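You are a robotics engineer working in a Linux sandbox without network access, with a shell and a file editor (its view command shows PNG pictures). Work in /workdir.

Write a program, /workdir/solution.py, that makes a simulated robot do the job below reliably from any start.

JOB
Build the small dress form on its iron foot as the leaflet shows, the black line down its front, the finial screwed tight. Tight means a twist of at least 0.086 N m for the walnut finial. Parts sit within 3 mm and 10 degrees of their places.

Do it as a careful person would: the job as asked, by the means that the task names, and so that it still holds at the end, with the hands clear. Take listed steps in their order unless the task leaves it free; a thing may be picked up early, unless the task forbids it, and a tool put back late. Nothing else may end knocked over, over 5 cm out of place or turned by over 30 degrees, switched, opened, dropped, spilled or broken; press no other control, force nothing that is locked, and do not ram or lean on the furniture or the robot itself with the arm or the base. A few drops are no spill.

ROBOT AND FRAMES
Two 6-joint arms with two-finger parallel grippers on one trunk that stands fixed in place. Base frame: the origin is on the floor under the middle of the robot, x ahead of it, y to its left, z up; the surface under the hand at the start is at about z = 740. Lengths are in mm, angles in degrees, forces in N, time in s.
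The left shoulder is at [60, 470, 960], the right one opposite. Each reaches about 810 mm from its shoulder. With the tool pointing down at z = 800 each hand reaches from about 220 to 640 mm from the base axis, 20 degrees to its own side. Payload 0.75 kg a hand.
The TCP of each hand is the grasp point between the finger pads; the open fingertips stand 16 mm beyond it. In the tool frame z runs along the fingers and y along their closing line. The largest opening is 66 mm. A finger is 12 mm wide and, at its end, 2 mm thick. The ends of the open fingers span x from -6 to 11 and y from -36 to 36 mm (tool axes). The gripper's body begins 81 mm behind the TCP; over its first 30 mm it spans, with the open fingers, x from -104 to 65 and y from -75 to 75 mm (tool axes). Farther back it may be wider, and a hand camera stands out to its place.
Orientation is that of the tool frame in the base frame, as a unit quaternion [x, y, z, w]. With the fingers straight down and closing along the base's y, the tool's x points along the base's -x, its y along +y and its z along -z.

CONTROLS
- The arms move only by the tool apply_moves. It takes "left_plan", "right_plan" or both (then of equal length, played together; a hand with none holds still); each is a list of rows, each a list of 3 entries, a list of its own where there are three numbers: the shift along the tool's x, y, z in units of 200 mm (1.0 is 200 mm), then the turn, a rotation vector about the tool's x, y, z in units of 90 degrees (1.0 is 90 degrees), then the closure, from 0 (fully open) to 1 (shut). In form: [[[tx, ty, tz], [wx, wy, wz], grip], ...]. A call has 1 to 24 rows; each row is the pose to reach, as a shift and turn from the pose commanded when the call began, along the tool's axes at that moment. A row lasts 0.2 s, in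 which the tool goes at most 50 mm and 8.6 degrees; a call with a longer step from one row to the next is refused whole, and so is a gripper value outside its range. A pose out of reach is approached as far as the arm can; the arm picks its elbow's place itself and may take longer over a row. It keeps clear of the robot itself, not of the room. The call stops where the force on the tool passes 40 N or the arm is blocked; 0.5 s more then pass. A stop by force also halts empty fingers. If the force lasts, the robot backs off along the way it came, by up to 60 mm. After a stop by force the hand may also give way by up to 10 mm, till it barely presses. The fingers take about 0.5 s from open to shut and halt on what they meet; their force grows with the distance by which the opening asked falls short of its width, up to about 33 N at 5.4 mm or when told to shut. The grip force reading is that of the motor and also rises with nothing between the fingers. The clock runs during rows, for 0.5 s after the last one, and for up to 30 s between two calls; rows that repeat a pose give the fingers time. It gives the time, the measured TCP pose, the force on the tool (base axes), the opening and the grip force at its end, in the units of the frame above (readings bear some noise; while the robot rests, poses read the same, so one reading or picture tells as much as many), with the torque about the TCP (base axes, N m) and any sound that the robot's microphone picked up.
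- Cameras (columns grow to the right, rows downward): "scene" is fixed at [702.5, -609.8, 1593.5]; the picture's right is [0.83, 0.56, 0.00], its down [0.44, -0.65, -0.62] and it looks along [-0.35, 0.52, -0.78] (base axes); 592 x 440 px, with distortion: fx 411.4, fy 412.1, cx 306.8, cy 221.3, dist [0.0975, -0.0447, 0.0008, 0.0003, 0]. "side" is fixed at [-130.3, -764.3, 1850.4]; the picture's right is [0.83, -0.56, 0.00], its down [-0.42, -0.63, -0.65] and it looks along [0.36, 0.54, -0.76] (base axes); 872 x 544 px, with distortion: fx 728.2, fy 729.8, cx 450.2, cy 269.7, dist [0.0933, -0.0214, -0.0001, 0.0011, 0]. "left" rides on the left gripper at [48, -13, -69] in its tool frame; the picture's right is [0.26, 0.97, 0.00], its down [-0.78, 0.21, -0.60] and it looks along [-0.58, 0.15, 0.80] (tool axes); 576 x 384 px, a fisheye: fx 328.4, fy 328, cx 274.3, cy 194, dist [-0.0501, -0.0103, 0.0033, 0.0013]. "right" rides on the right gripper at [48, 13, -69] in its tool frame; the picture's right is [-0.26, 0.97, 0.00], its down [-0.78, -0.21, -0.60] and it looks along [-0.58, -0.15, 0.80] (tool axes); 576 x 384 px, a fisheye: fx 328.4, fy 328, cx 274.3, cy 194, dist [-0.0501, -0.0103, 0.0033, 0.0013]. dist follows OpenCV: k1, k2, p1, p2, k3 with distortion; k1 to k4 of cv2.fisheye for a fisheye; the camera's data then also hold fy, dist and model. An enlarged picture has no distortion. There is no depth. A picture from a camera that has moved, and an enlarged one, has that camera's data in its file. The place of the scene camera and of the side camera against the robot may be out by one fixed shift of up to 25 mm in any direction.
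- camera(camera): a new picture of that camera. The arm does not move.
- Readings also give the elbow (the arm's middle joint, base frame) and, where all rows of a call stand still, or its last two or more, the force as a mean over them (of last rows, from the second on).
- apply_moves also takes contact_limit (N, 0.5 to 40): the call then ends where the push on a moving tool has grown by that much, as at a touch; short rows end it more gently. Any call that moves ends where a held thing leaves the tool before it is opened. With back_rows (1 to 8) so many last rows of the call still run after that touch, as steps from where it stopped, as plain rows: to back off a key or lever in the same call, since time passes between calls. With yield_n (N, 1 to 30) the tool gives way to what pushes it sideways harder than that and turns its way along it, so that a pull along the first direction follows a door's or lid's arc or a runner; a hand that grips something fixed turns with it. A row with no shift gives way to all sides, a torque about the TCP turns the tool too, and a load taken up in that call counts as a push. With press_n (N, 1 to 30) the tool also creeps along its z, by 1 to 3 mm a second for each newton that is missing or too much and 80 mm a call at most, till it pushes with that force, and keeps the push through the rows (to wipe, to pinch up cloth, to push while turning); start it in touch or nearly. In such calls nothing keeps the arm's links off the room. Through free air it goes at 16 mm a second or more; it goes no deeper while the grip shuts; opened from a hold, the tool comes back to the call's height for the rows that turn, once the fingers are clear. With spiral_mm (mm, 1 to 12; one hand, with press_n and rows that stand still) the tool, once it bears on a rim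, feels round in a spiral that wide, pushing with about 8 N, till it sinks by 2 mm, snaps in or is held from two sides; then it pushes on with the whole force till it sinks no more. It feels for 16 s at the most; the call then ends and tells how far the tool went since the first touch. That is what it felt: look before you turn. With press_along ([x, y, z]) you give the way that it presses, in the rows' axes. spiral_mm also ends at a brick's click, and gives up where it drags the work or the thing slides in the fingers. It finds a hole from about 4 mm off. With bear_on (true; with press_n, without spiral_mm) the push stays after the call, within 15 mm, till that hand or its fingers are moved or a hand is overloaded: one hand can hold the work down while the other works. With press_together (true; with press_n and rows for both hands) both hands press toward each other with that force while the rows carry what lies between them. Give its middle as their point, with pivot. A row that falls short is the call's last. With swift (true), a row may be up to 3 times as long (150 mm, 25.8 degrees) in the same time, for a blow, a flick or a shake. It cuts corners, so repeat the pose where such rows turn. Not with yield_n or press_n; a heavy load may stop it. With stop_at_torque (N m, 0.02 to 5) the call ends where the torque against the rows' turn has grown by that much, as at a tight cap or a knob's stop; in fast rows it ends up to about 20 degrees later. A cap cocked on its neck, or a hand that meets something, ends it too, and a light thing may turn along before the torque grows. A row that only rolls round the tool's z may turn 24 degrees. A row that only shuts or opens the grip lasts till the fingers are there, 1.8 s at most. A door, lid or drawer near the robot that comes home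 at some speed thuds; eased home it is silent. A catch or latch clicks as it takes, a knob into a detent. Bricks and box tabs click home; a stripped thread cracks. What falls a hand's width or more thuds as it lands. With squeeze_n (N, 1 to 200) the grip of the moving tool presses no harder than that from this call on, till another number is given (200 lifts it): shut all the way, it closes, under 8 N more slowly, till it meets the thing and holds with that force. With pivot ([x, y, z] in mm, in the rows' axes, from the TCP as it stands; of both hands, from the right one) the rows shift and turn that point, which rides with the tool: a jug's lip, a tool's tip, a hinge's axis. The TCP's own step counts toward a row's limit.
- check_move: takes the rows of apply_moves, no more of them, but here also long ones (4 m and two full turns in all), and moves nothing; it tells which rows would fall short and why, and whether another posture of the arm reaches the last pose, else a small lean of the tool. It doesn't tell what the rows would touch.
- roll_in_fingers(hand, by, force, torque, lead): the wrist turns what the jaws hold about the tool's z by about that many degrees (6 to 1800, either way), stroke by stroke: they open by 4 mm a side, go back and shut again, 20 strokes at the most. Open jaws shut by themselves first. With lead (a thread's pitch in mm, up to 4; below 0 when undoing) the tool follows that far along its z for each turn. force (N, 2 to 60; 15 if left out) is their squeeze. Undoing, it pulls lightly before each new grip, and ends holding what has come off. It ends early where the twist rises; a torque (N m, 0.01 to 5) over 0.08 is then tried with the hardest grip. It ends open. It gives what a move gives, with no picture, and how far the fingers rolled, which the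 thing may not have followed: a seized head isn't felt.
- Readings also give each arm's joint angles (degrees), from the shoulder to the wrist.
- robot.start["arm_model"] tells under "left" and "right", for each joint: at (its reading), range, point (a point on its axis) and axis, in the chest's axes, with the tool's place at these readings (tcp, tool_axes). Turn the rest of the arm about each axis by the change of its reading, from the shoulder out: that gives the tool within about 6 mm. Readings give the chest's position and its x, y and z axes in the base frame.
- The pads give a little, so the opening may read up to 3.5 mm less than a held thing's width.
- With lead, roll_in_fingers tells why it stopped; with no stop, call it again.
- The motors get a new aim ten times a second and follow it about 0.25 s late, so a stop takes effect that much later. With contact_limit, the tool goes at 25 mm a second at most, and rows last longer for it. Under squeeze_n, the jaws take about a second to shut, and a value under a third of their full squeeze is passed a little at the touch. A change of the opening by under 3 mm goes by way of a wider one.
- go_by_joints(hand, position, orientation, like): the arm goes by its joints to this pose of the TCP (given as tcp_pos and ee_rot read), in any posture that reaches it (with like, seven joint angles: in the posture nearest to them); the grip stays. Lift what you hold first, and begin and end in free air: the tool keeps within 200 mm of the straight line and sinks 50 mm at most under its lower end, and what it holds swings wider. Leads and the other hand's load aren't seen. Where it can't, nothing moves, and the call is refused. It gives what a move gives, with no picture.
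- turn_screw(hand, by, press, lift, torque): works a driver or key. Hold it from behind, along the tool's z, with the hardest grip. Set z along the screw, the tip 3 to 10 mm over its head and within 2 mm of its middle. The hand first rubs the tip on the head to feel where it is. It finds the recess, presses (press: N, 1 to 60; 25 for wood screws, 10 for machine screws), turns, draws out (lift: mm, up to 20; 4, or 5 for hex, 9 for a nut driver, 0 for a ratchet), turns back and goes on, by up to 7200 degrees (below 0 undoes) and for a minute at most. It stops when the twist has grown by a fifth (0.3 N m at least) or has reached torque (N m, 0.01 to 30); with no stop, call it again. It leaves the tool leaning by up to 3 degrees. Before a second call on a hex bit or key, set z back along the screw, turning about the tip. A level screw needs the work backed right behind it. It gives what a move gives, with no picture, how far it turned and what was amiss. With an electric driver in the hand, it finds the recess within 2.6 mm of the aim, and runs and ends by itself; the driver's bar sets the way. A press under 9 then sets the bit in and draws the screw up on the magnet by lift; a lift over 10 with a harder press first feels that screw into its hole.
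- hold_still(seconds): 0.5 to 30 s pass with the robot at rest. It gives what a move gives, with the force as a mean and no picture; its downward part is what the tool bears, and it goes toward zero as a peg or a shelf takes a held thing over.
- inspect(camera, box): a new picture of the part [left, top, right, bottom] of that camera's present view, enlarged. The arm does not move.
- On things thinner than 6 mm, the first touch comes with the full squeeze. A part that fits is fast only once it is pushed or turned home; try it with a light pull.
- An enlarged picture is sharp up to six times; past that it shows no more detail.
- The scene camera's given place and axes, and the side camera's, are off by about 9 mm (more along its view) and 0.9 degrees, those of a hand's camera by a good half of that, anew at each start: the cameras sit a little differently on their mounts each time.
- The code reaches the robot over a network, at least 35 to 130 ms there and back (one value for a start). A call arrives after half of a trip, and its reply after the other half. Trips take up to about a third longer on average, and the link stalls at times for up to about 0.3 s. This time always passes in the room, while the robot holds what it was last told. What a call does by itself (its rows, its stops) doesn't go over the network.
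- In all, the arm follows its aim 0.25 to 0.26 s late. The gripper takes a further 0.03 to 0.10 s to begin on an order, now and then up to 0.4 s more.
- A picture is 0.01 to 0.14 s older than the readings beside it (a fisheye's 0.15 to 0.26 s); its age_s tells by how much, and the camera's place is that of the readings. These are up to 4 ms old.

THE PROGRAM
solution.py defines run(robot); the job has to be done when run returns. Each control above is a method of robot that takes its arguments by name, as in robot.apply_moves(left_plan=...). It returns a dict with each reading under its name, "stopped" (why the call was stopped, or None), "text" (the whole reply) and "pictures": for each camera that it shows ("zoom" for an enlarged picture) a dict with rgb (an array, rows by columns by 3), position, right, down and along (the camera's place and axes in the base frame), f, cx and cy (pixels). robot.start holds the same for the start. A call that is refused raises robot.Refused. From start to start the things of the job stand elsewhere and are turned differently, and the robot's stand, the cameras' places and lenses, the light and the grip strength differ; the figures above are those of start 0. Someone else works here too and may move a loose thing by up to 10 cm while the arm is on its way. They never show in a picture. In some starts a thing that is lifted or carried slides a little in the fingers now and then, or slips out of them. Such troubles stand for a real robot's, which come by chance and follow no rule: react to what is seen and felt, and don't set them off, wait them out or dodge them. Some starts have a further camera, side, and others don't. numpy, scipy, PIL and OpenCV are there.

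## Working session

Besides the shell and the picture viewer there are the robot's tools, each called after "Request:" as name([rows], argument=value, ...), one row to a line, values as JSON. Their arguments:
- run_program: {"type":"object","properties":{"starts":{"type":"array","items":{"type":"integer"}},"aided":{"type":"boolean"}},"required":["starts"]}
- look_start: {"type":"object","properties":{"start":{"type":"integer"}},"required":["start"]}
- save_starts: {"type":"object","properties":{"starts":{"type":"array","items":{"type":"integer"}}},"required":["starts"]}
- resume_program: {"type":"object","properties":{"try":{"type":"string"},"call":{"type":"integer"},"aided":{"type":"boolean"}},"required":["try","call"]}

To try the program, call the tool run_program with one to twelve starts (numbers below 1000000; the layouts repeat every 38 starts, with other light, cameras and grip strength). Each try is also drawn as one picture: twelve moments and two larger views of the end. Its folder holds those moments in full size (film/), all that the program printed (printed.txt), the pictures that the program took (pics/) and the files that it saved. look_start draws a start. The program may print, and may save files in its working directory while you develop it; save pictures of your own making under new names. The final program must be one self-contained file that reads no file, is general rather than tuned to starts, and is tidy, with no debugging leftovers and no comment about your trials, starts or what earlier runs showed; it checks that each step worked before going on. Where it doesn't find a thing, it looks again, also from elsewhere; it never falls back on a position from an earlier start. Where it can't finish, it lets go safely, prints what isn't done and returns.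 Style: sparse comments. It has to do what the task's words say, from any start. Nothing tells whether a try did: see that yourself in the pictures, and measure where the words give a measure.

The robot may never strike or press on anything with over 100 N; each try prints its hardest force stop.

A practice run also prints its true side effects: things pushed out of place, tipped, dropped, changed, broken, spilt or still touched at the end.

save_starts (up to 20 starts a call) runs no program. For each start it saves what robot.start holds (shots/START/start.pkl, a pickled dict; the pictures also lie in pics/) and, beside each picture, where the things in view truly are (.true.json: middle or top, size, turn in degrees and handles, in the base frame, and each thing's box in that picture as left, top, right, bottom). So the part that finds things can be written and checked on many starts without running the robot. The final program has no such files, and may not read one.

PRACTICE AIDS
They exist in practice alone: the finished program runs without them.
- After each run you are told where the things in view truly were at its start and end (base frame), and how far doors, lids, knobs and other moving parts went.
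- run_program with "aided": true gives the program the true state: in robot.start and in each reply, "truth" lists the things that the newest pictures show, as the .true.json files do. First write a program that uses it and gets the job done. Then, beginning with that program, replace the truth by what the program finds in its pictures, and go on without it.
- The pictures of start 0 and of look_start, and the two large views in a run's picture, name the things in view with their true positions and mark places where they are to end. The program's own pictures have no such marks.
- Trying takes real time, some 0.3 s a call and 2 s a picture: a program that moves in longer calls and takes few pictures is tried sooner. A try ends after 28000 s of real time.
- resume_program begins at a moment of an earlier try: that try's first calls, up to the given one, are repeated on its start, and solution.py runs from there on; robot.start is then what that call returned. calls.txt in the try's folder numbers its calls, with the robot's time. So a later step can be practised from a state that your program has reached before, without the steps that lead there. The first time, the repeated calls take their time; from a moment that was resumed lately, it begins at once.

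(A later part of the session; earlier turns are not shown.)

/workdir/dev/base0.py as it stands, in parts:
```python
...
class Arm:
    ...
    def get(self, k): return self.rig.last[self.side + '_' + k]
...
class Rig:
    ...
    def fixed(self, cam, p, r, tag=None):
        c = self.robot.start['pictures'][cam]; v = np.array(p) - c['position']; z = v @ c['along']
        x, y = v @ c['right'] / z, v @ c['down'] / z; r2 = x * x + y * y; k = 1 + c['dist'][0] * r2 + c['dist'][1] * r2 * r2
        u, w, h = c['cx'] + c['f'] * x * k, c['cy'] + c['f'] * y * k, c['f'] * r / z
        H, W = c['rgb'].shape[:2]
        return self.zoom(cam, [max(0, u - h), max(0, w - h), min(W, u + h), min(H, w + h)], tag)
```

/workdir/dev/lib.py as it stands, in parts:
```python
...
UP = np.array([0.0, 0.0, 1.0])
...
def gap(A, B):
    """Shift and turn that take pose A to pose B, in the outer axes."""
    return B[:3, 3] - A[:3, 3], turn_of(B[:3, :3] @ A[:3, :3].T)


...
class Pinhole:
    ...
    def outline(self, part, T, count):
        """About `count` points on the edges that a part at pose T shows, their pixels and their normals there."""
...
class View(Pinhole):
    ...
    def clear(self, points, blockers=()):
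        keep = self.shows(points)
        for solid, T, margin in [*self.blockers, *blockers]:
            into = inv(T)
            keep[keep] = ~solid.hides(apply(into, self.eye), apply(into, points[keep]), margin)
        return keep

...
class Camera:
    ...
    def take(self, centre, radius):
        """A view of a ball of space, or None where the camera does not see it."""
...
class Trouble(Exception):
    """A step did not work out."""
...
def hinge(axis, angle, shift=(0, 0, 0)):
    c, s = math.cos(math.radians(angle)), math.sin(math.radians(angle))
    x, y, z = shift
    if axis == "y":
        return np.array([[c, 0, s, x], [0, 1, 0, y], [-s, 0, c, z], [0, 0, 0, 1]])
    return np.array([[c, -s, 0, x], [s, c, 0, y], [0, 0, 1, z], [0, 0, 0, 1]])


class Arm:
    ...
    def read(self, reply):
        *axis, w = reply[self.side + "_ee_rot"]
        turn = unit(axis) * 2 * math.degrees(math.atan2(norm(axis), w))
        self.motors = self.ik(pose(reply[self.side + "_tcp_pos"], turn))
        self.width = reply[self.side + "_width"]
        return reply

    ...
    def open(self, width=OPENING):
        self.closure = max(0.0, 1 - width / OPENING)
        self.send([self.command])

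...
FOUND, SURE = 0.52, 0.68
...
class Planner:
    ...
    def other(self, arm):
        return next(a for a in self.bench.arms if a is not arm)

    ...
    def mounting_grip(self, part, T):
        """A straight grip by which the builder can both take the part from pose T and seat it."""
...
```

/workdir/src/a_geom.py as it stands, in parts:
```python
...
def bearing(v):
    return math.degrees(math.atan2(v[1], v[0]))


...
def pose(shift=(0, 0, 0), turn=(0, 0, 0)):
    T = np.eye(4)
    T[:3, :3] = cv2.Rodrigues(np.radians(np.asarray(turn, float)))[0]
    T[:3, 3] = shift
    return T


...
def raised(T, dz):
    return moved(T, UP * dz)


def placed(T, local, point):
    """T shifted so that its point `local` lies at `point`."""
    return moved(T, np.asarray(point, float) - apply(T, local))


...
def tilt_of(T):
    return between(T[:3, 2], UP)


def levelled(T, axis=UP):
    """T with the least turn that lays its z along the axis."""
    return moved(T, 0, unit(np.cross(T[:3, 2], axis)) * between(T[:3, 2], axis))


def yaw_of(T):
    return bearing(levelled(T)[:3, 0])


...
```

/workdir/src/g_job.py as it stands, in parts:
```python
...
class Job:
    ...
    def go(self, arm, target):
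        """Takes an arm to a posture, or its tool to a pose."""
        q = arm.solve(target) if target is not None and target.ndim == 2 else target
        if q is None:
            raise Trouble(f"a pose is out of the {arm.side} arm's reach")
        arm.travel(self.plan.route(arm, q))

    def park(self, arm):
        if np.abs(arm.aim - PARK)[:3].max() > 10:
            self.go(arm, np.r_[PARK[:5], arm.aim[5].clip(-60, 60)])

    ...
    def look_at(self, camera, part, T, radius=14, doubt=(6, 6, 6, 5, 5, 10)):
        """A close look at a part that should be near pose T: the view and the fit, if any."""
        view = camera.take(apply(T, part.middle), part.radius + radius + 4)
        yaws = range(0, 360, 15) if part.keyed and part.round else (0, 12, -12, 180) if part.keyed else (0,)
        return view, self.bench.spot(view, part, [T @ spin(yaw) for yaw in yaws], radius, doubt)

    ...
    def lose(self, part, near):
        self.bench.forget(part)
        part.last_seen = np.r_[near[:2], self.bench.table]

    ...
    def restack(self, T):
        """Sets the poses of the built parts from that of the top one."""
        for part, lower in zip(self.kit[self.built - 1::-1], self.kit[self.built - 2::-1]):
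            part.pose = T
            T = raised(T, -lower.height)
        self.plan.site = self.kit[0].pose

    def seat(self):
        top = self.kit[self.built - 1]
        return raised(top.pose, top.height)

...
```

```bash
cd /workdir; cat src/g_job.py; cat dev/build.py dev/common.py dev/t_plan.py dev/t_scan.py
```

```text
# ---------------------------------------------------------------- the job

class Job:
    def __init__(self, robot):
        self.robot = robot
        self.arms = [Arm(robot, "left"), Arm(robot, "right")]
        self.fixed = [Camera(robot, name) for name in ("scene", "side") if name in robot.start["pictures"]]
        self.bench = Bench(self.arms)
        self.plan = Planner(self.bench)
        self.kit = self.bench.kit
        self.built = 1

    def go(self, arm, target):
        """Takes an arm to a posture, or its tool to a pose."""
        q = arm.solve(target) if target is not None and target.ndim == 2 else target
        if q is None:
            raise Trouble(f"a pose is out of the {arm.side} arm's reach")
        arm.travel(self.plan.route(arm, q))

    def park(self, arm):
        if np.abs(arm.aim - PARK)[:3].max() > 10:
            self.go(arm, np.r_[PARK[:5], arm.aim[5].clip(-60, 60)])

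    # ------------------------------------------------------------ looking

    def survey(self):
        bench = self.bench
        for arm in self.arms:
            arm.reset(PARK)
        places = []
        for camera in self.fixed:
            view = camera.take(np.array([450, 0, bench.table]), 650)
            places += [fit.pose[1, 3] for _, fit in bench.scan(view, self.kit[:1])]
            if places:
                break
        middle, views = places[0] if places else 0, []
        for arm, side in zip(self.arms, (1, -1)):
            for x, y, roll in ((380, 330, -40), (530, 300, 20), (510, 60, 80), (390, 80, 140)):
                point = np.array([x, middle + side * y, bench.table])
                q = self.plan.gaze(arm, point, 390, -side * roll)
                if q is not None:
                    arm.travel([q])
                    views.append(arm.camera.take(point, 235))
            arm.travel([np.r_[PARK[:5], arm.aim[5].clip(-60, 60)]])
        bench.digest(views)
        bench.find_leaflet(self.fixed)
        self.hunt([part for part in self.kit if part.pose is None])

    def hunt(self, parts, near=None):
        """Looks for parts, first round the given point, then from every camera and all over the board."""
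        bench = self.bench
        spots = list(apply(bench.board.pose, [(x, y, 0) for y in (-360, -120, 120, 360) for x in (-110, 110)]))
        looks = [(camera, spot) for camera in (*self.fixed, None) for spot in spots]
        if near is not None:
            looks.sort(key=lambda look: (look[0] is None, norm(look[1] - near)))
            looks = [(camera, near) for camera in (*self.fixed, None)] + looks
        for camera, spot in looks:
            parts = [part for part in parts if part.pose is None]
            if not parts:
                return
            view = camera.take(spot, 175) if camera else self.hover_view(spot)
            if view:
                hits = bench.scan(view, parts, 250) or bench.scan(view, parts, 250, near is not None)
                bench.adopt([(view, *hit) for hit in hits])

    def hover_view(self, point):
        arm = min(self.arms, key=lambda a: norm(a.shoulder - point))
        self.park(self.plan.other(arm))
        q = self.plan.gaze(arm, point, 330)
        if q is None:
            return None
        self.go(arm, q)
        return arm.camera.take(point, 180)

    def look_at(self, camera, part, T, radius=14, doubt=(6, 6, 6, 5, 5, 10)):
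        """A close look at a part that should be near pose T: the view and the fit, if any."""
        view = camera.take(apply(T, part.middle), part.radius + radius + 4)
        yaws = range(0, 360, 15) if part.keyed and part.round else (0, 12, -12, 180) if part.keyed else (0,)
        return view, self.bench.spot(view, part, [T @ spin(yaw) for yaw in yaws], radius, doubt)

    def check_load(self, arm):
        """Measures how the held part sits in the fingers."""
        if arm.width < 5:
            raise Trouble(f"the {arm.load.name} is not in the fingers")
        _, fit = self.look_at(arm.camera, arm.load, arm.load_pose, 9, (3, 2, 3, 3, 3, 6))
        if fit:
            arm.grip = inv(fit.pose) @ arm.tool
        return fit

    # ------------------------------------------------------------ handling

    def close_on(self, arm, part, grip):
        """Looks at a part from just above it, goes down and shuts the fingers on it."""
        self.park(self.plan.other(arm))
        arm.closure = 0.0
        self.go(arm, backed(part.pose @ grip.pose, STANDOFF))
        planned = part.pose
        view, fit = self.look_at(arm.camera, part, planned)
        if not fit:
            self.lose(part, part.centre)
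            raise Trouble(f"the {part.name} is not where it was")
        self.bench.note(view, part, fit)
        if part.round:
            grip.pose = spin(-turn_of(inv(planned) @ part.pose)[2]) @ grip.pose
        if self.plan.reaches(arm, part.pose, grip, self.bench.standing(part)) is None:
            raise Trouble(f"the {part.name} lies differently")
        tool = part.pose @ grip.pose
        arm.closure = 1 - grip.opening / OPENING
        arm.glide(backed(tool, 26), 20)
        arm.learn()
        arm.glide(tool, 9)
        arm.learn()
        if abs(arm.tool[2, 3] - tool[2, 3]) > 1.2:
            arm.glide(tool)
        arm.shut()
        arm.aim = arm.joints

    def lose(self, part, near):
        self.bench.forget(part)
        part.last_seen = np.r_[near[:2], self.bench.table]

    def pick(self, arm, part, grip):
        self.close_on(arm, part, grip)
        held = inv(arm.tool) @ part.pose
        arm.load, arm.grip = part, inv(placed(inv(grip.pose), grip.point, apply(held, grip.point) * [1, 0, 1]))
        self.lose(part, part.centre)
        if arm.width < 5:
            raise Trouble(f"the fingers missed the {part.name}")
        arm.glide(moved(arm.tool, UP * 35 - heading(arm.aim[0]) * 6), 18, 0)

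    def put(self, arm, T):
        part = arm.load
        self.go(arm, raised(T, 30) @ arm.grip)
        self.check_load(arm)
        arm.glide(raised(T, 8) @ arm.grip)
        arm.learn()
        arm.glide(raised(T, -1.5) @ arm.grip, 5)
        self.release(arm, T)

    def release(self, arm, T):
        part, arm.load = arm.load, None
        part.pose = T
        arm.open(arm.width + 14)
        arm.aim = arm.joints
        arm.glide(backed(arm.tool, STANDOFF), 15)
        arm.learn()

    def relocate(self, part, for_later=False):
        """Brings a part to where the builder can take it, or else clears the dock for it."""
        plan = self.plan
        move = plan.relocation(part, for_later) or for_later and plan.relocation(part, False)
        loose = [p for p in self.kit[self.built:] if p is not part and p.pose is not None]
        wanted = part
        for other in sorted(loose, key=lambda p: across(p.centre, plan.dock)):
            if not move and across(other.centre, plan.dock) < 90 + other.half.max():
                part, move = other, plan.relocation(other, True)
        if not move:
            raise Trouble(f"no arm can bring the {wanted.name} within reach")
        self.carry(part, *move)

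    def carry(self, part, arm, grip, T):
        planned = grip.pose
        self.pick(arm, part, grip)
        self.put(arm, T @ planned @ inv(grip.pose))

    def slide_foot(self):
        """The foot is too heavy to lift: it is drawn along the board by its boss."""
        foot, plan, arm = self.kit[0], self.plan, self.plan.builder
        grip = plan.hauling_grip()
        self.close_on(arm, foot, grip)
        path = plan.haul(grip)
        self.bench.forget(foot)
        for first in range(0, len(path), 22):
            arm.follow(path[first:first + 22])
        arm.follow([arm.joints])
        arm.load = foot
        self.release(arm, plan.site)
        arm.open()
        view, fit = self.look_at(arm.camera, foot, foot.pose, 25)
        if not fit:
            self.lose(foot, foot.centre)
            raise Trouble("the foot did not come along")
        self.bench.note(view, foot, fit)

    # ------------------------------------------------------------ joining

    def restack(self, T):
        """Sets the poses of the built parts from that of the top one."""
        for part, lower in zip(self.kit[self.built - 1::-1], self.kit[self.built - 2::-1]):
            part.pose = T
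            T = raised(T, -lower.height)
        self.plan.site = self.kit[0].pose

    def seat(self):
        top = self.kit[self.built - 1]
        return raised(top.pose, top.height)

    def trim(self, arm, T):
        """Brings the held part over pose T with the wrist alone, which has little friction."""
        for _ in range(4):
            here = arm.load_pose
            miss = np.r_[(T - here)[:2, 3], gap(here, T)[1][2]]
            trace("trim", miss, here[2, 3] - T[2, 3], tilt_of(here))
            if norm(miss[:2]) < 0.45 and abs(miss[2]) < 1:
                return
            rates = [np.concatenate(gap(here, arm.fk(arm.joints + step) @ inv(arm.grip)))[[0, 1, 5]]
                     for step in np.eye(6)[3:]]
            arm.follow([arm.aim + np.r_[0, 0, 0, np.linalg.solve(np.transpose(rates), miss).clip(-3, 3)]])

    def mount(self, part, grip):
        arm = self.plan.builder
        self.pick(arm, part, grip)
        seat = self.seat()
        if part.name == "neck":
            self.find_socket(arm)
        elif not part.keyed:
            seat = seat @ spin(arm.ik(seat @ arm.grip)[5] - arm.aim[5].clip(-90, 90))
        entry = self.kit[self.built - 1].top - self.kit[self.built - 1].height + 10 * (part.name == "finial")
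        self.go(arm, raised(seat, entry + 22) @ arm.grip)
        self.check_load(arm)
        for dx, dy in ((0, 0), (0, 0), (1.5, 0), (-1.5, 0), (0, 1.5), (0, -1.5)):
            aim = moved(seat, (dx, dy, 0))
            arm.glide(raised(aim, entry + 9) @ arm.grip, 7)
            arm.learn()
            arm.glide(raised(aim, entry + 2.5) @ arm.grip, 3.5)
            self.trim(arm, aim)
            watch(self, "hover")
            if part.name == "finial":
                return self.screw(arm, seat)
            start, drop = arm.fk(arm.aim), arm.load_pose[2, 3] - seat[2, 3]
            arm.glide(raised(start, -drop - 1), 2.5)
            trace("down", *gap(seat, arm.load_pose))
            arm.glide(raised(start, -drop - 9), 4)
            trace("pressed", *gap(seat, arm.load_pose))
            watch(self, "pressed")
            if arm.load_pose[2, 3] - seat[2, 3] < 2.5:
                break
            arm.glide(raised(seat, entry + 16) @ arm.grip)
            arm.learn()
            self.check_load(arm)
        else:
            raise Trouble(f"the {part.name} does not go on")
        arm.follow([arm.joints], 0)
        self.release(arm, seat)
        arm.open()
        view, fit = self.look_at(arm.camera, part, seat, 10, (4, 4, 4, 2, 2, 6))
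        if not fit:
            raise Trouble(f"the {part.name} is not on its seat")
        trace("seated", part.name, *gap(seat, fit.pose))
        self.built += 1
        self.restack(levelled(fit.pose))

    def find_socket(self, arm):
        """Shows the underside of the held neck to the other hand's camera, since only its socket tells its front."""
        other, neck = self.plan.other(arm), arm.load
        side = np.sign(arm.shoulder[1])
        self.go(arm, hinge("z", -side * 60, (400, side * 150, self.bench.table + 420)) @ hinge("y", 85))
        T = arm.load_pose
        self.go(other, self.plan.gaze(other, T[:3, 3], 200, slant=70,
                                      azimuth=wrap(bearing(T[:3, 2]) - bearing(T[:3, 3] - other.shoulder))))
        view = other.camera.take(T[:3, 3], 40)
        fit = self.bench.spot(view, neck, [T @ spin(yaw) for yaw in range(0, 360, 10)], 15,
                              blockers=[(FINGER, F, 1.0) for F in finger_poses(arm.tool, arm.width)])
        if fit:
            arm.grip = spin(-yaw_of(inv(T) @ fit.pose)) @ arm.grip
        self.park(other)

    def screw(self, arm, seat):
        start, drop = arm.fk(arm.aim), arm.load_pose[2, 3] - seat[2, 3]
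        arm.glide(raised(start, -drop + 4), 2.5)
        trace("down", *gap(seat, arm.load_pose))
        watch(self, "pressed")
        for _ in range(5):
            reply = arm.read(self.robot.roll_in_fingers(hand=arm.side, by=720, force=15, torque=0.12, lead=1))
            trace(reply["text"], *gap(seat, arm.load_pose))
            watch(self, "rolled")
        self.built += 1
        arm.command = arm.motors
        self.release(arm, seat)

    def step(self):
        plan, foot, part = self.plan, self.kit[0], self.kit[self.built]
        for missing in (foot, part):
            if missing.pose is None:
                self.hunt([missing], missing.last_seen)
            if missing.pose is None:
                raise Trouble(f"the {missing.name} is not to be seen")
        if plan.site is None:
            plan.choose_site()
        if self.built == 1 and (blocker := plan.in_the_way()):
            self.relocate(blocker, for_later=True)
        elif plan.foot_astray():
            self.slide_foot()
        elif grip := plan.mounting_grip(part, part.pose):
            self.mount(part, grip)
        else:
            self.relocate(part)

    def work(self):
        self.survey()
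        setbacks = 0
        while self.built < len(self.kit):
            try:
                self.step()
            except Trouble as trouble:
                trace("TROUBLE", trouble)
                setbacks += 1
                if setbacks > 5 or any(arm.load and arm.width > 5 for arm in self.arms):
                    raise
                for arm in self.arms:
                    arm.load = None


def run(robot):
    Job(robot).work()
import glob,sys
def source(extra=()):
    return ''.join(open(f).read() for f in sorted(glob.glob('/workdir/src/*.py'))+list(extra))
if __name__=='__main__':
    open('/workdir/solution.py','w').write(source(sys.argv[1:])); open('/workdir/dev/lib.py','w').write(source())
import sys,pickle,json,os,time
sys.path.insert(0,'/workdir/dev')
import build; open('/workdir/dev/lib.py','w').write(build.source())
from lib import *
from mont import mont
np.set_printoptions(precision=2,suppress=True,linewidth=170)
def campose(s):
    T=np.eye(4); u,_,v=np.linalg.svd(np.c_[s['right'],s['down'],s['along']]); T[:3,:3]=u@v; T[:3,3]=s['position']; return T
KEY={'foot':'iron foot','column':'column','plate':'plate','hem':'hem section','hip':'hip','belly':'belly','waist':'waist','rib':'rib','bust':'bust','shoulder':'shoulder','neck':'linen neck','ring':'ring','finial':'finial','board':'work board','leaflet':'leaflet'}
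def truth(start):
    out={}
    for c in('scene','side','left','right'):
        f=f'/workdir/shots/{start%38}/pics/000_{c}.true.json'
        if os.path.exists(f):
            for t in json.load(open(f))['things']:
                for k,v in KEY.items():
                    if v in t['name']: out[k]=t
    return out
def overlay(rgb,view,items,blockers=()):
    im=np.ascontiguousarray(rgb).copy()
    for part,T,*lab in items:
        p,px,_=view.outline(part,T,200); k=view.clear(p,blockers)
        for x,y in np.round(px[k]).astype(int): im[y,x]=(0,255,255)
        if lab: cv2.putText(im,lab[0],tuple(np.clip(view.pixel(T[:3,3])+[-25,-18],[0,10],view.size-[80,5]).astype(int).tolist()),0,.4,(255,0,255))
    return im
import sys; sys.path.insert(0,'/workdir/dev')
from common import *
import lib
class R: pass
def world(st):
    r=R(); r.start=pickle.load(open(f'/workdir/shots/{st}/start.pkl','rb')); j=Job(r); b=j.bench; tr=truth(st)
    b.board.pose=pose((*tr['board']['centre'][:2],749),(0,0,tr['board']['yaw']+90)); b.leaflet.pose=b.board.pose@pose((228,-90 if st==10 else 0,-9))
    for p in b.kit:
        t=tr[p.name]; T=pose((0,0,0),(0,0,t['yaw'])); c=np.array(t['centre'])
        if t['tilt']>2:
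            l=apply(inv(b.board.pose),c)[:2]; k=np.argmin(BOARD[:2]-abs(l)); out=b.board.pose[:3,k]*np.sign(l[k]); T=moved(T,0,np.cross(UP,out)*t['tilt'])
        T=placed(T,(p.corners.min(0)+p.corners.max(0))/2,c); p.pose=raised(T,(749 if t['tilt']<3 and b.on_board(c)>-6 else 740)-apply(T,p.corners)[:,2].min())
    for a in j.arms: a.motors=a.aim=PARK.copy()
    return j
def rows(arm,st):
    d=np.concatenate([np.linspace(a,b,15) for a,b in zip(st,st[1:])]); P=[arm.fk(q) for q in d]
    return sum(max(norm(s)/40,norm(t)/7.2) for s,t in map(gap,P,P[1:]))
def play(j):
    pl,b=j.plan,j.bench; out=[]; tot=[0]
    def go(arm,T):
        q=arm.solve(T) if T.ndim==2 else T
        if q is None: raise Trouble('unreachable')
        st=pl.route(arm,q); tot[0]+=rows(arm,[arm.aim]+st); arm.aim=arm.motors=q
    def move(arm,p,g,T,up):
        o=pl.other(arm)
        if abs(o.aim-PARK).max()>1: go(o,PARK.copy())
        go(arm,backed(p.pose@g.pose,60)); t=p.pose@g.pose; arm.aim=arm.ik(moved(t,UP*35-heading(arm.aim[0])*6)); arm.load,arm.grip,arm.width=p,g.pose,g.width
        go(arm,raised(T,up)@g.pose); arm.load=None; p.pose=T; arm.aim=arm.motors=arm.ik(backed(T@g.pose,60))
    def carry(p,a,g,T): out.append('%s:%s%d%s'%(p.name[:3],a.side[0],g.lean,'P' if g.cost>1.9 else '')); move(a,p,g,T,30)
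    j.carry=carry
    try:
      pl.choose_site(); out.append('%s %d,%d d%d'%(pl.builder.side[0],*pl.site[:2,3],norm(pl.site[:3,3]-b.kit[0].pose[:3,3])))
      for it in range(60):
        if j.built==13: break
        p=b.kit[j.built]
        if j.built==1 and (k:=pl.in_the_way()): p=k; out.append('!'); j.relocate(k,True); continue
        elif pl.foot_astray():
            out.append('foot%s'%pl.hauling_grip().lean); b.kit[0].pose=pl.site; continue
        elif g:=pl.mounting_grip(p,p.pose):
            S=j.seat()
            if not p.keyed: S=S@spin(pl.builder.ik(S@g.pose)[5])
            move(pl.builder,p,g,S,31+11*(p.name=='ring')); j.built+=1; continue
        j.relocate(p)
      else: out.append('FAIL loop')
    except Trouble as e: out.append('FAIL %s %s %s'%(p.name,e,p.centre))
    return ' '.join(out),tot[0]
if __name__=='__main__':
  for st in map(int,sys.argv[1:]):
    j=world(st); t0=time.time(); o,r=play(j); print(st,o,'| rows %d t%.1f'%(r,time.time()-t0))
import sys; sys.path.insert(0,'/workdir/dev')
from common import *
class R: pass
def views_of(st,tags=('swath',)):
    r=R(); r.start=pickle.load(open(f'/workdir/shots/{st}/start.pkl','rb'))
    arms=[Arm(r,'left'),Arm(r,'right')]; cams={a.side:a.camera for a in arms}; cams['scene']=Camera(r,'scene'); V=[]
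    for s in pickle.load(open(f'/workdir/runs/006_start{st}/shots.pkl','rb')):
        if s['tag'] in tags:
            for a in arms: a.read(s['read'])
            v=View(s,cams[s['cam']]); v.rgb=s['rgb']; V.append(v)
    return arms,V
if __name__=='__main__':
  ims=[]
  for st in map(int,sys.argv[1:]):
    arms,V=views_of(st); b=Bench(arms); tr=truth(st); t0=time.time(); best={}; items={id(v):[] for v in V}
    b.digest(V); best={p for p in b.kit if p.pose is not None}
    print(st,'t %.1f'%(time.time()-t0),'board',b.board.pose[:2,3]-tr['board']['centre'][:2],round(yaw_of(b.board.pose)-90-tr['board']['yaw'],1),'table %.1f'%b.table)
    print('   ',' '.join('%s:%.0f%s'%(p.name[:3],norm(apply(p.pose,(p.corners.min(0)+p.corners.max(0))/2)[:2]-tr[p.name]['centre'][:2]),(',Y%.0f'%wrap(yaw_of(p.pose)-tr[p.name]['yaw']) if p.keyed and abs(wrap(yaw_of(p.pose)-tr[p.name]['yaw']))>4 else '')+(',T%.0f/%d'%(tilt_of(p.pose),tr[p.name]['tilt']) if tilt_of(p.pose)+tr[p.name]['tilt']>2 else '')) if p in best else p.name+':MISSING' for p in b.kit))
    ims+=[overlay(v.rgb,v,[(p,p.pose,p.name) for p in best]+[(b.board,b.board.pose)]) for v in V]
    for v,im in zip(V,ims[-4:]):
        for s,T,_ in v.blockers: cv2.polylines(im,[cv2.convexHull(v.pixel(apply(T,s.corners)).astype(np.int32))],True,(0,255,0))
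  mont(ims[:8],'/tmp/m.png',4,480,480)
```

View /workdir/start0/pics/000_scene.png

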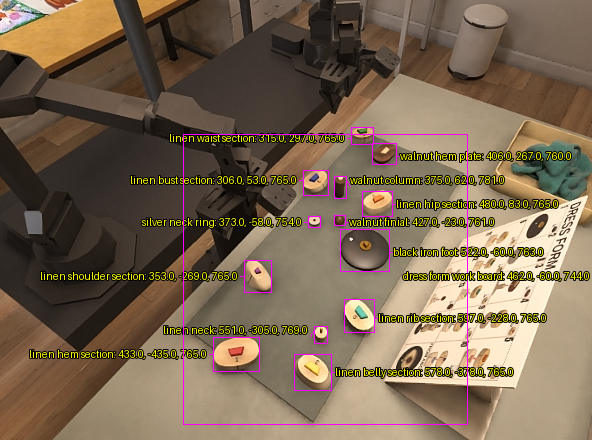

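```bash
cd /workdir; python3 - <<'E'
import re
s=open('src/g_job.py').read()
s=s.replace('''        for part, lower in zip(self.kit[self.built - 1::-1], self.kit[self.built - 2::-1]):
            part.pose = T
            T = raised(T, -lower.height)
        self.plan.site = self.kit[0].pose
''','''        if not self.kit[self.built - 1].keyed:
            T = placed(self.plan.site, (0, 0, 0), T[:3, 3])
        for k in reversed(range(self.built)):
            self.kit[k].pose = self.plan.site = T
            T = raised(T, -self.kit[k - 1].height)
        self.measured = True

    def measure_stack(self):
        arm, top = self.plan.builder, self.kit[self.built - 1]
        self.park(self.plan.other(arm))
        arm.closure = 0.0
        point = top.pose[:3, 3] + UP * (top.height + 60)
        self.go(arm, hinge("z", bearing(point - arm.shoulder), point) @ hinge("y", 180))
        _, fit = self.look_at(arm.camera, top, top.pose)
        if not fit:
            self.lose(top, top.centre)
            raise Trouble(f"the {top.name} is not where it was")
        self.restack(levelled(fit.pose))
''')
s=s.replace("        self.built = 1\n","        self.built, self.measured = 1, False\n")
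s=s.replace('''        elif grip := plan.mounting_grip(part, part.pose):''','''        elif not self.measured:
            self.measure_stack()
        elif grip := plan.mounting_grip(part, part.pose):''')
open('src/g_job.py','w').write(s)
E
cat > dev/hooks.py <<'E'


# ---------------------------------------------------------------- DEV HOOKS
import os, pickle, time, traceback
np.set_printoptions(precision=1, suppress=True, linewidth=220)
DEV = dict(t=0.0, calls=0, n=0, watch=False, log=None)


def _fmt(v):
    return "%.1f" % v if isinstance(v, (float, np.floating)) else str(v)


def trace(*a):
    if DEV["log"] is None:
        DEV["log"] = open("log.txt", "w")
    print("%6.1f c%d" % (DEV["t"], DEV["calls"]), *map(_fmt, a), file=DEV["log"], flush=True)


def save(tag, im):
    os.makedirs("v", exist_ok=True)
    DEV["n"] += 1
    cv2.imwrite("v/%03d_%s.jpg" % (DEV["n"], tag), im[..., ::-1], [1, 92])
    return DEV["n"]


def watch(job, tag):
    if DEV["watch"]:
        v = job.fixed[0].take(job.seat()[:3, 3] + UP * 10, 70)
        trace("watch", save("w_%s_%s" % (job.kit[min(job.built, 12)].name, tag), v.rgb))


def _over(view, items):
    im = np.ascontiguousarray(view.rgb).copy()
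    for part, T, col in items:
        p, px, _ = view.outline(part, T, 260)
        for x, y in np.round(px[view.clear(p)]).astype(int):
            im[y, x] = col
    return im


class Spy:
    def __init__(self, robot):
        self._r, self.start, self.Refused = robot, robot.start, robot.Refused

    def __getattr__(self, name):
        f = getattr(self._r, name)

        def call(**k):
            r = f(**k)
            DEV["calls"] += 1
            DEV["t"] = r.get("time", DEV["t"])
            DEV["last"] = r
            if r.get("stopped"):
                trace("STOPPED", name, r["stopped"])
            for line in r["text"].splitlines():
                if "sound" in line.lower() or "heard" in line.lower():
                    trace("SOUND", line)
            return r
        return call


def _wrap(cls, name, after=None, before=None):
    f = getattr(cls, name)

    def g(self, *a, **k):
        if before:
            before(self, *a, **k)
        r = f(self, *a, **k)
        if after:
            after(self, r, *a, **k)
        return r
    setattr(cls, name, g)


def _looked(job, r, camera, part, T, *a, **k):
    view, fit = r
    if view is None:
        return trace("look", part.name, "NO VIEW")
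    n = save(part.name, _over(view, [(part, fit.pose, (0, 255, 255))] if fit else [(part, T, (255, 0, 255))]))
    if not fit or fit.quality < SURE or DEV.get("keep"):
        pickle.dump(dict(rgb=view.rgb, f=view.f, centre=view.centre, pose=view.pose, T=T, name=part.name, args=(a, k),
                         fingers=[b[1] for b in view.blockers], poses=[p.pose for p in job.kit]), open("v/%03d.pkl" % n, "wb"))
    trace("look", n, camera.name, part.name, *(("q%.2f s%.2f" % (fit.quality, fit.share), *gap(T, fit.pose)) if fit else ("NONE",)))


def _surveyed(job, r):
    for a in job.arms:
        trace("cal", a.side, a.offset, a.camera.error, job.bench.table)
    for p in job.kit + [job.bench.board, job.bench.leaflet]:
        trace(" ", p.name, *((p.pose[:3, 3], yaw_of(p.pose), tilt_of(p.pose)) if p.pose is not None else ("MISSING",)))


def _grip(g):
    return "grip(z%.0f y%.0f l%.0f o%.0f)" % (g.point[2], g.yaw, g.lean, g.opening)


_wrap(View, "__init__", lambda s, r, picture, camera: setattr(s, "rgb", picture["rgb"]))
_wrap(Job, "look_at", _looked)
_wrap(Job, "survey", _surveyed)
_wrap(Job, "close_on", lambda s, r, arm, part, grip: trace("closed w", arm.width, *gap(part.pose @ grip.pose, arm.tool)),
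      lambda s, arm, part, grip: trace("== TAKE", part.name, arm.side, _grip(grip), part.pose[:3, 3]))
_wrap(Job, "put", None, lambda s, arm, T: trace("put", T[:3, 3]))
_wrap(Planner, "choose_site", lambda s, r: trace("site", s.builder.side, s.site[:3, 3], s.dock))
_run = run


def run(robot):
    try:
        _run(Spy(robot))
    except Exception:
        trace(traceback.format_exc())
        print(traceback.format_exc()[-400:])
    print("t %.0f calls %d cpu %.0f" % (DEV["t"], DEV["calls"], time.process_time()))
E
echo 'DEV["watch"]=True' > dev/w.py
python3 dev/build.py dev/hooks.py dev/w.py; python3 -c "import solution"
```

```text
(no output)
```

Request:
run_program(starts=[0,1,6])

```text
start 0: the program ran to its end; ended at 125 s after 87 calls; force stops 0; side effects: none; picture: runs/007_start0/film.png
truly, at the start (base frame, mm): black iron foot middle [522.0, -60.0, 763.0], turned -90.0 degrees; walnut column middle [375.0, 62.0, 781.0], turned 30.0 degrees; walnut hem plate middle [406.0, 267.0, 760.0], turned 85.0 degrees; linen hem section middle [433.0, -435.0, 765.0], turned 43.0 degrees; linen hip section middle [480.0, 83.0, 765.0], turned -113.0 degrees; linen belly section middle [578.0, -378.0, 765.0], turned 178.0 degrees; linen waist section middle [315.0, 297.0, 765.0], turned 48.0 degrees; linen rib section middle [597.0, -228.0, 765.0], turned -24.0 degrees; linen bust section middle [306.0, 53.0, 765.0], turned 85.0 degrees; linen shoulder section middle [353.0, -269.0, 765.0], turned -22.0 degrees; linen neck middle [551.0, -305.0, 769.0], turned 177.0 degrees; silver neck ring middle [373.0, -58.0, 754.0], turned -175.0 degrees; walnut finial middle [427.0, -23.0, 761.0], turned 56.0 degrees; dress form work board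 middle [462.0, -60.0, 744.0], turned -90.0 degrees
truly, at the end (base frame, mm): black iron foot middle [407.0, -193.0, 763.0], turned -92.0 degrees; walnut column middle [407.0, -193.0, 801.0], turned -92.0 degrees; walnut hem plate middle [406.0, 267.0, 760.0], turned 85.0 degrees; linen hem section middle [433.0, -435.0, 765.0], turned 43.0 degrees; linen hip section middle [480.0, 83.0, 765.0], turned -113.0 degrees; linen belly section middle [578.0, -378.0, 765.0], turned 178.0 degrees; linen waist section middle [315.0, 297.0, 765.0], turned 48.0 degrees; linen rib section middle [597.0, -228.0, 765.0], turned -24.0 degrees; linen bust section middle [306.0, 53.0, 765.0], turned 85.0 degrees; linen shoulder section middle [339.0, -368.0, 765.0], turned -40.0 degrees; linen neck middle [551.0, -305.0, 769.0], turned 177.0 degrees; silver neck ring middle [373.0, -58.0, 754.0], turned -175.0 degrees; walnut finial middle [427.0, -23.0, 761.0], turned 56.0 degrees
ns))
                      ~~~~~~~~~~~~~~~~~~~~~~^^^^^^^^^^^^^^^^^^^^^^^^^^^^^^^^^^^^^^^^^^
  File "solution.py", line 1615, in call
    r = f(**k)
           ~~~~~~~~~~~~^^
Refused: row 1 steps farther than a row can; nothing moved

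t 125 calls 86 cpu 14

start 1: the program did not end by itself; ended at 15270 s after 13666 calls; force stops 0; side effects: none; picture: runs/007_start1/film.png
truly, at the start (base frame, mm): black iron foot middle [504.0, -142.0, 763.0], turned -107.0 degrees; walnut column middle [319.0, -52.0, 781.0], turned 8.0 degrees; walnut hem plate middle [335.0, 197.0, 760.0], turned -118.0 degrees; linen hem section middle [376.0, -558.0, 763.0], turned -36.0 degrees; linen hip section middle [314.0, 73.0, 765.0], turned 81.0 degrees; linen belly section middle [494.0, -522.0, 765.0], turned 50.0 degrees; linen waist section middle [428.0, 247.0, 763.0], turned 50.0 degrees; linen rib section middle [304.0, -285.0, 765.0], turned -45.0 degrees; linen bust section middle [545.0, 149.0, 765.0], turned 37.0 degrees; linen shoulder section middle [518.0, -317.0, 765.0], turned -126.0 degrees; linen neck middle [581.0, -442.0, 769.0], turned 39.0 degrees; silver neck ring middle [401.0, 13.0, 754.0], turned -73.0 degrees; walnut finial middle [345.0, -94.0, 761.0], turned -173.0 degrees; dress form work board middle [423.0, -155.0, 744.0], turned -89.0 degrees; dress form leaflet middle [752.0, -131.0, 873.0], turned -79.0 degrees
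truly, at the end (base frame, mm): black iron foot middle [505.0, -139.0, 763.0], turned -107.0 degrees; walnut column middle [359.0, -12.0, 781.0], turned -3.0 degrees; walnut hem plate middle [337.0, 200.0, 760.0], turned -118.0 degrees; linen hem section middle [377.0, -564.0, 762.0], turned -35.0 degrees; linen hip section middle [316.0, 76.0, 765.0], turned 81.0 degrees; linen belly section middle [494.0, -520.0, 765.0], turned 50.0 degrees; linen waist section middle [430.0, 257.0, 762.0], turned 50.0 degrees; linen rib section middle [305.0, -283.0, 765.0], turned -45.0 degrees; linen bust section middle [547.0, 152.0, 765.0], turned 37.0 degrees; linen shoulder section middle [519.0, -315.0, 765.0], turned -126.0 degrees; linen neck middle [582.0, -440.0, 769.0], turned 39.0 degrees; silver neck ring middle [402.0, 16.0, 754.0], turned -73.0 degrees; walnut finial middle [423.0, -52.0, 761.0], turned 156.0 degrees; dress form work board middle [424.0, -153.0, 744.0], turned -89.0 degrees; dress form leaflet middle [752.0, -131.0, 873.0], turned -79.0 degrees

start 6: the program ran to its end; ended at 230 s after 156 calls; force stops 0; side effects: none; picture: runs/007_start6/film.png
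truly, at the start (base frame, mm): black iron foot middle [522.0, -160.0, 763.0], turned -90.0 degrees; walnut column middle [425.0, -77.0, 781.0], turned -18.0 degrees; walnut hem plate middle [581.0, 123.0, 760.0], turned -74.0 degrees; linen hem section middle [333.0, -448.0, 765.0], turned -70.0 degrees; linen hip section middle [450.0, 103.0, 765.0], turned 119.0 degrees; linen belly section middle [417.0, -229.0, 765.0], turned -91.0 degrees; linen waist section middle [406.0, 241.0, 763.0], turned 11.0 degrees; linen rib section middle [512.0, -540.0, 765.0], turned 67.0 degrees; linen bust section middle [540.0, -26.0, 765.0], turned 136.0 degrees; linen shoulder section middle [366.0, -571.0, 761.0], turned 2.0 degrees; linen neck middle [417.0, -449.0, 769.0], turned -14.0 degrees; silver neck ring middle [519.0, -281.0, 754.0], turned 168.0 degrees; walnut finial middle [356.0, -129.0, 761.0], turned 36.0 degrees; dress form work board middle [462.0, -160.0, 744.0], turned -90.0 degrees
truly, at the end (base frame, mm): black iron foot middle [445.0, -232.0, 763.0], turned -86.0 degrees; walnut column middle [445.0, -232.0, 801.0], turned -86.0 degrees; walnut hem plate middle [477.0, -158.0, 761.0], turned 69.0 degrees; linen hem section middle [333.0, -448.0, 765.0], turned -70.0 degrees; linen hip section middle [450.0, 103.0, 765.0], turned 119.0 degrees; linen belly section middle [546.0, -384.0, 765.0], turned -109.0 degrees; linen waist section middle [407.0, 241.0, 763.0], turned 11.0 degrees; linen rib section middle [512.0, -540.0, 765.0], turned 67.0 degrees; linen bust section middle [540.0, -26.0, 765.0], turned 136.0 degrees; linen shoulder section middle [366.0, -571.0, 761.0], turned 2.0 degrees; linen neck middle [417.0, -449.0, 769.0], turned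 -14.0 degrees; silver neck ring middle [519.0, -281.0, 754.0], turned 168.0 degrees; walnut finial middle [442.0, -56.0, 761.0], turned 64.0 degrees; dress form work board middle [462.0, -160.0, 744.0], turned -90.0 degrees; dress form leaflet middle [807.0, -135.0, 873.0], turned -109.0 degrees
 line 1566, in run
    Job(robot).work()
    ~~~~~~~~~~~~~~~^^
  File "solution.py", line 1555, in work
    self.step()
    ~~~~~~~~~^^
  File "solution.py", line 1548, in step
    self.relocate(part)
    ~~~~~~~~~~~~~^^^^^^
  File "solution.py", line 1393, in relocate
    raise Trouble(f"no arm can bring the {wanted.name} within reach")
<run_path>.Trouble: no arm can bring the plate within reach

t 230 calls 156 cpu 34
```

```bash
cd /workdir; du -sh runs/007_*; df -h . | tail -1; head -70 runs/007_start1/log.txt
```

```text
18M	runs/007_start0
908M	runs/007_start1
33M	runs/007_start6
/dev/vda        252G  3.1G   79G   4% /
  83.2 c52 cal left [-0.1 -0.1 -0.3 -0.  -0.   2.6] [-2.2  2.8  4.4  0.1  0.   0.1] 742.8
  83.2 c52 cal right [ 0.4 -0.1 -0.2 -2.2  0.2  0.9] [-1.9  1.6  3.3 -0.2 -0.3 -0.1] 742.8
  83.2 c52   foot [ 505.2 -144.2  751.8] -106.6 0.0
  83.2 c52   column [319.6 -54.2 751.8] 11.1 0.0
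  83.2 c52   plate [738.9  41.2 738.5] -167.3 36.0
  83.2 c52   hem [ 374.2 -559.5  749. ] -36.7 10.8
  83.2 c52   hip [316.7  71.7 751.8] 80.7 0.0
  83.2 c52   belly [337.5 199.3 774.9] -117.9 0.0
  83.2 c52   waist [428.2 239.6 750. ] 51.1 14.3
  83.2 c52   rib [ 305.2 -287.1  751.8] -44.5 0.0
  83.2 c52   bust [542.3 150.3 751.8] 37.2 0.0
  83.2 c52   shoulder [ 520.2 -321.3  751.8] -126.3 0.0
  83.2 c52   neck [ 580.8 -445.4  751.8] -0.5 0.0
  83.2 c52   ring [401.5  11.1 751.8] 0.5 0.0
  83.2 c52   finial [345.1 -96.4 751.8] -0.9 0.0
  83.2 c52   board [ 423.  -157.4  751. ] 1.1 0.0
  83.2 c52   leaflet [ 671.  -116.2  741.8] 9.3 0.0
  83.2 c52 site right [ 434.3 -208.4  751. ] [281.1 -58.7 751. ]
  83.2 c52 == TAKE column right grip(z44 y404 l0 o51) [319.6 -54.2 751.8]
  90.1 c55 look 1 right column q0.88 s1.00 [ 0.3 -0.7  0.7] [-0.  -0.2 -3.9]
  94.4 c58 closed w 25.7 [ 0.1 -0.2 -0.7] [-0.1 -0.   0.1]
  95.4 c59 put [358.9 -15.5 751. ]
  96.8 c61 look 2 right column q0.91 s0.87 [-1.5  1.1  0.6] [ 0.3  0.2 -0.1]
 102.6 c65 == TAKE finial right grip(z15 y49 l0 o49) [345.1 -96.4 751.8]
 104.4 c67 look 3 right finial q0.87 s1.00 [ 0.4  0.1 -1.1] [-0.6 -0.4  1.2]
 108.7 c70 closed w 24.6 [-0.9 -1.7 -0.7] [-0.4  0.3  0.2]
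 109.6 c71 put [421.  -55.2 751. ]
 112.0 c73 look 4 right finial q0.81 s0.74 [-0.3  1.6 -0.8] [-0.2  1.  -0.2]
 118.6 c77 == TAKE column right grip(z44 y420 l0 o51) [358.9 -15.5 751. ]
 121.4 c79 look 5 right column q0.90 s1.00 [0.8 1.9 3.2] [ 0.2 -0.3  0.1]
 126.7 c83 closed w 25.7 [-3.  -2.8 -3.1] [-0.5  0.4 -0.1]
 127.6 c84 put [358.9 -15.5 751. ]
 129.0 c86 look 6 right column q0.92 s0.87 [-3.4 -2.4  1.4] [ 0.1 -0.3 -0.2]
 134.3 c90 == TAKE column right grip(z44 y60 l0 o51) [358.9 -15.5 751. ]
 135.7 c92 look 7 right column q0.86 s1.00 [-0.3  0.3  1.8] [-0.  -0.1  0.1]
 140.9 c96 closed w 25.7 [-0.9  0.3  0.2] [ 0.2  0.2 -0. ]
 141.9 c97 put [358.9 -15.5 751. ]
 143.1 c99 look 8 right column q0.92 s0.88 [-1.7  1.2  1.1] [0.2 0.5 0.2]
 148.9 c103 == TAKE column right grip(z44 y420 l0 o51) [358.9 -15.5 751. ]
 150.2 c105 look 9 right column q0.90 s1.00 [0.3 0.6 1.9] [0.1 0.1 0.2]
 155.0 c109 closed w 25.7 [-1.7 -1.2 -1.2] [-0.4  0.5 -0.1]
 155.9 c110 put [358.9 -15.5 751. ]
 157.1 c112 look 10 right column q0.92 s0.87 [-0.6  0.4  1.2] [-0.3 -1.4 -0.9]
 163.1 c116 == TAKE column right grip(z44 y420 l0 o51) [358.9 -15.5 751. ]
 164.5 c118 look 11 right column q0.91 s1.00 [-0.3  0.6  1.9] [-0.1 -0.2 -0.1]
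 169.8 c122 closed w 25.7 [-1.6 -1.1 -1.7] [-0.2  0.3  0.1]
 170.7 c123 put [358.9 -15.5 751. ]
 171.9 c125 look 12 right column q0.92 s0.87 [-1.6  0.9  1.1] [ 0.4 -0.   0.5]
 177.9 c129 == TAKE column right grip(z44 y420 l0 o51) [358.9 -15.5 751. ]
 179.2 c131 look 13 right column q0.90 s1.00 [0.6 1.5 2.8] [ 0.  -0.1  0.1]
 183.1 c134 closed w 25.7 [0.2 0.9 0.6] [ 0.2 -0.   0.2]
 184.0 c135 put [358.9 -15.5 751. ]
 185.2 c137 look 14 right column q0.93 s0.88 [-1.4  0.2  1.1] [-0.2 -0.5 -0.7]
 191.2 c141 == TAKE column right grip(z44 y60 l0 o51) [358.9 -15.5 751. ]
 192.6 c143 look 15 right column q0.91 s1.00 [-1.2  1.2  1.9] [-0.1 -0.3  0.1]
 198.0 c147 closed w 25.7 [-0.1 -0.3 -0.6] [-0.2 -0.1 -0.2]
 199.0 c148 put [358.9 -15.5 751. ]
 200.2 c150 look 16 right column q0.90 s0.87 [-0.3  0.1  1.4] [-0.9 -1.7 -0.1]
 205.6 c154 == TAKE column right grip(z44 y60 l0 o51) [358.9 -15.5 751. ]
 206.9 c156 look 17 right column q0.90 s1.00 [0.1 0.6 1.8] [-0.1 -0.2  0.1]
 211.7 c160 closed w 25.7 [-0.4  0.4 -1.9] [0.1 0.1 0.4]
 212.6 c161 put [358.9 -15.5 751. ]
 213.8 c163 look 18 right column q0.92 s0.88 [-1.2  1.4  1.3] [ 0.2  0.1 -0.5]
 220.0 c167 == TAKE column right grip(z44 y60 l0 o51) [358.9 -15.5 751. ]
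 221.4 c169 look 19 right column q0.89 s1.00 [0.3 1.7 1.9] [-0.  -0.2  0.2]
 227.2 c173 closed w 25.7 [-0.5 -0.4 -0.9] [-0.6  0.2  0.1]
 228.1 c174 put [358.9 -15.5 751. ]
 229.3 c176 look 20 right column q0.92 s0.88 [-1.5  1.3  0.9] [ 0.6  0.1 -0.1]
 235.5 c180 == TAKE column right grip(z44 y420 l0 o51) [358.9 -15.5 751. ]
 236.9 c182 look 21 right column q0.88 s1.00 [0.3 0.9 1.7] [-0.  -0.1  0.1]
```

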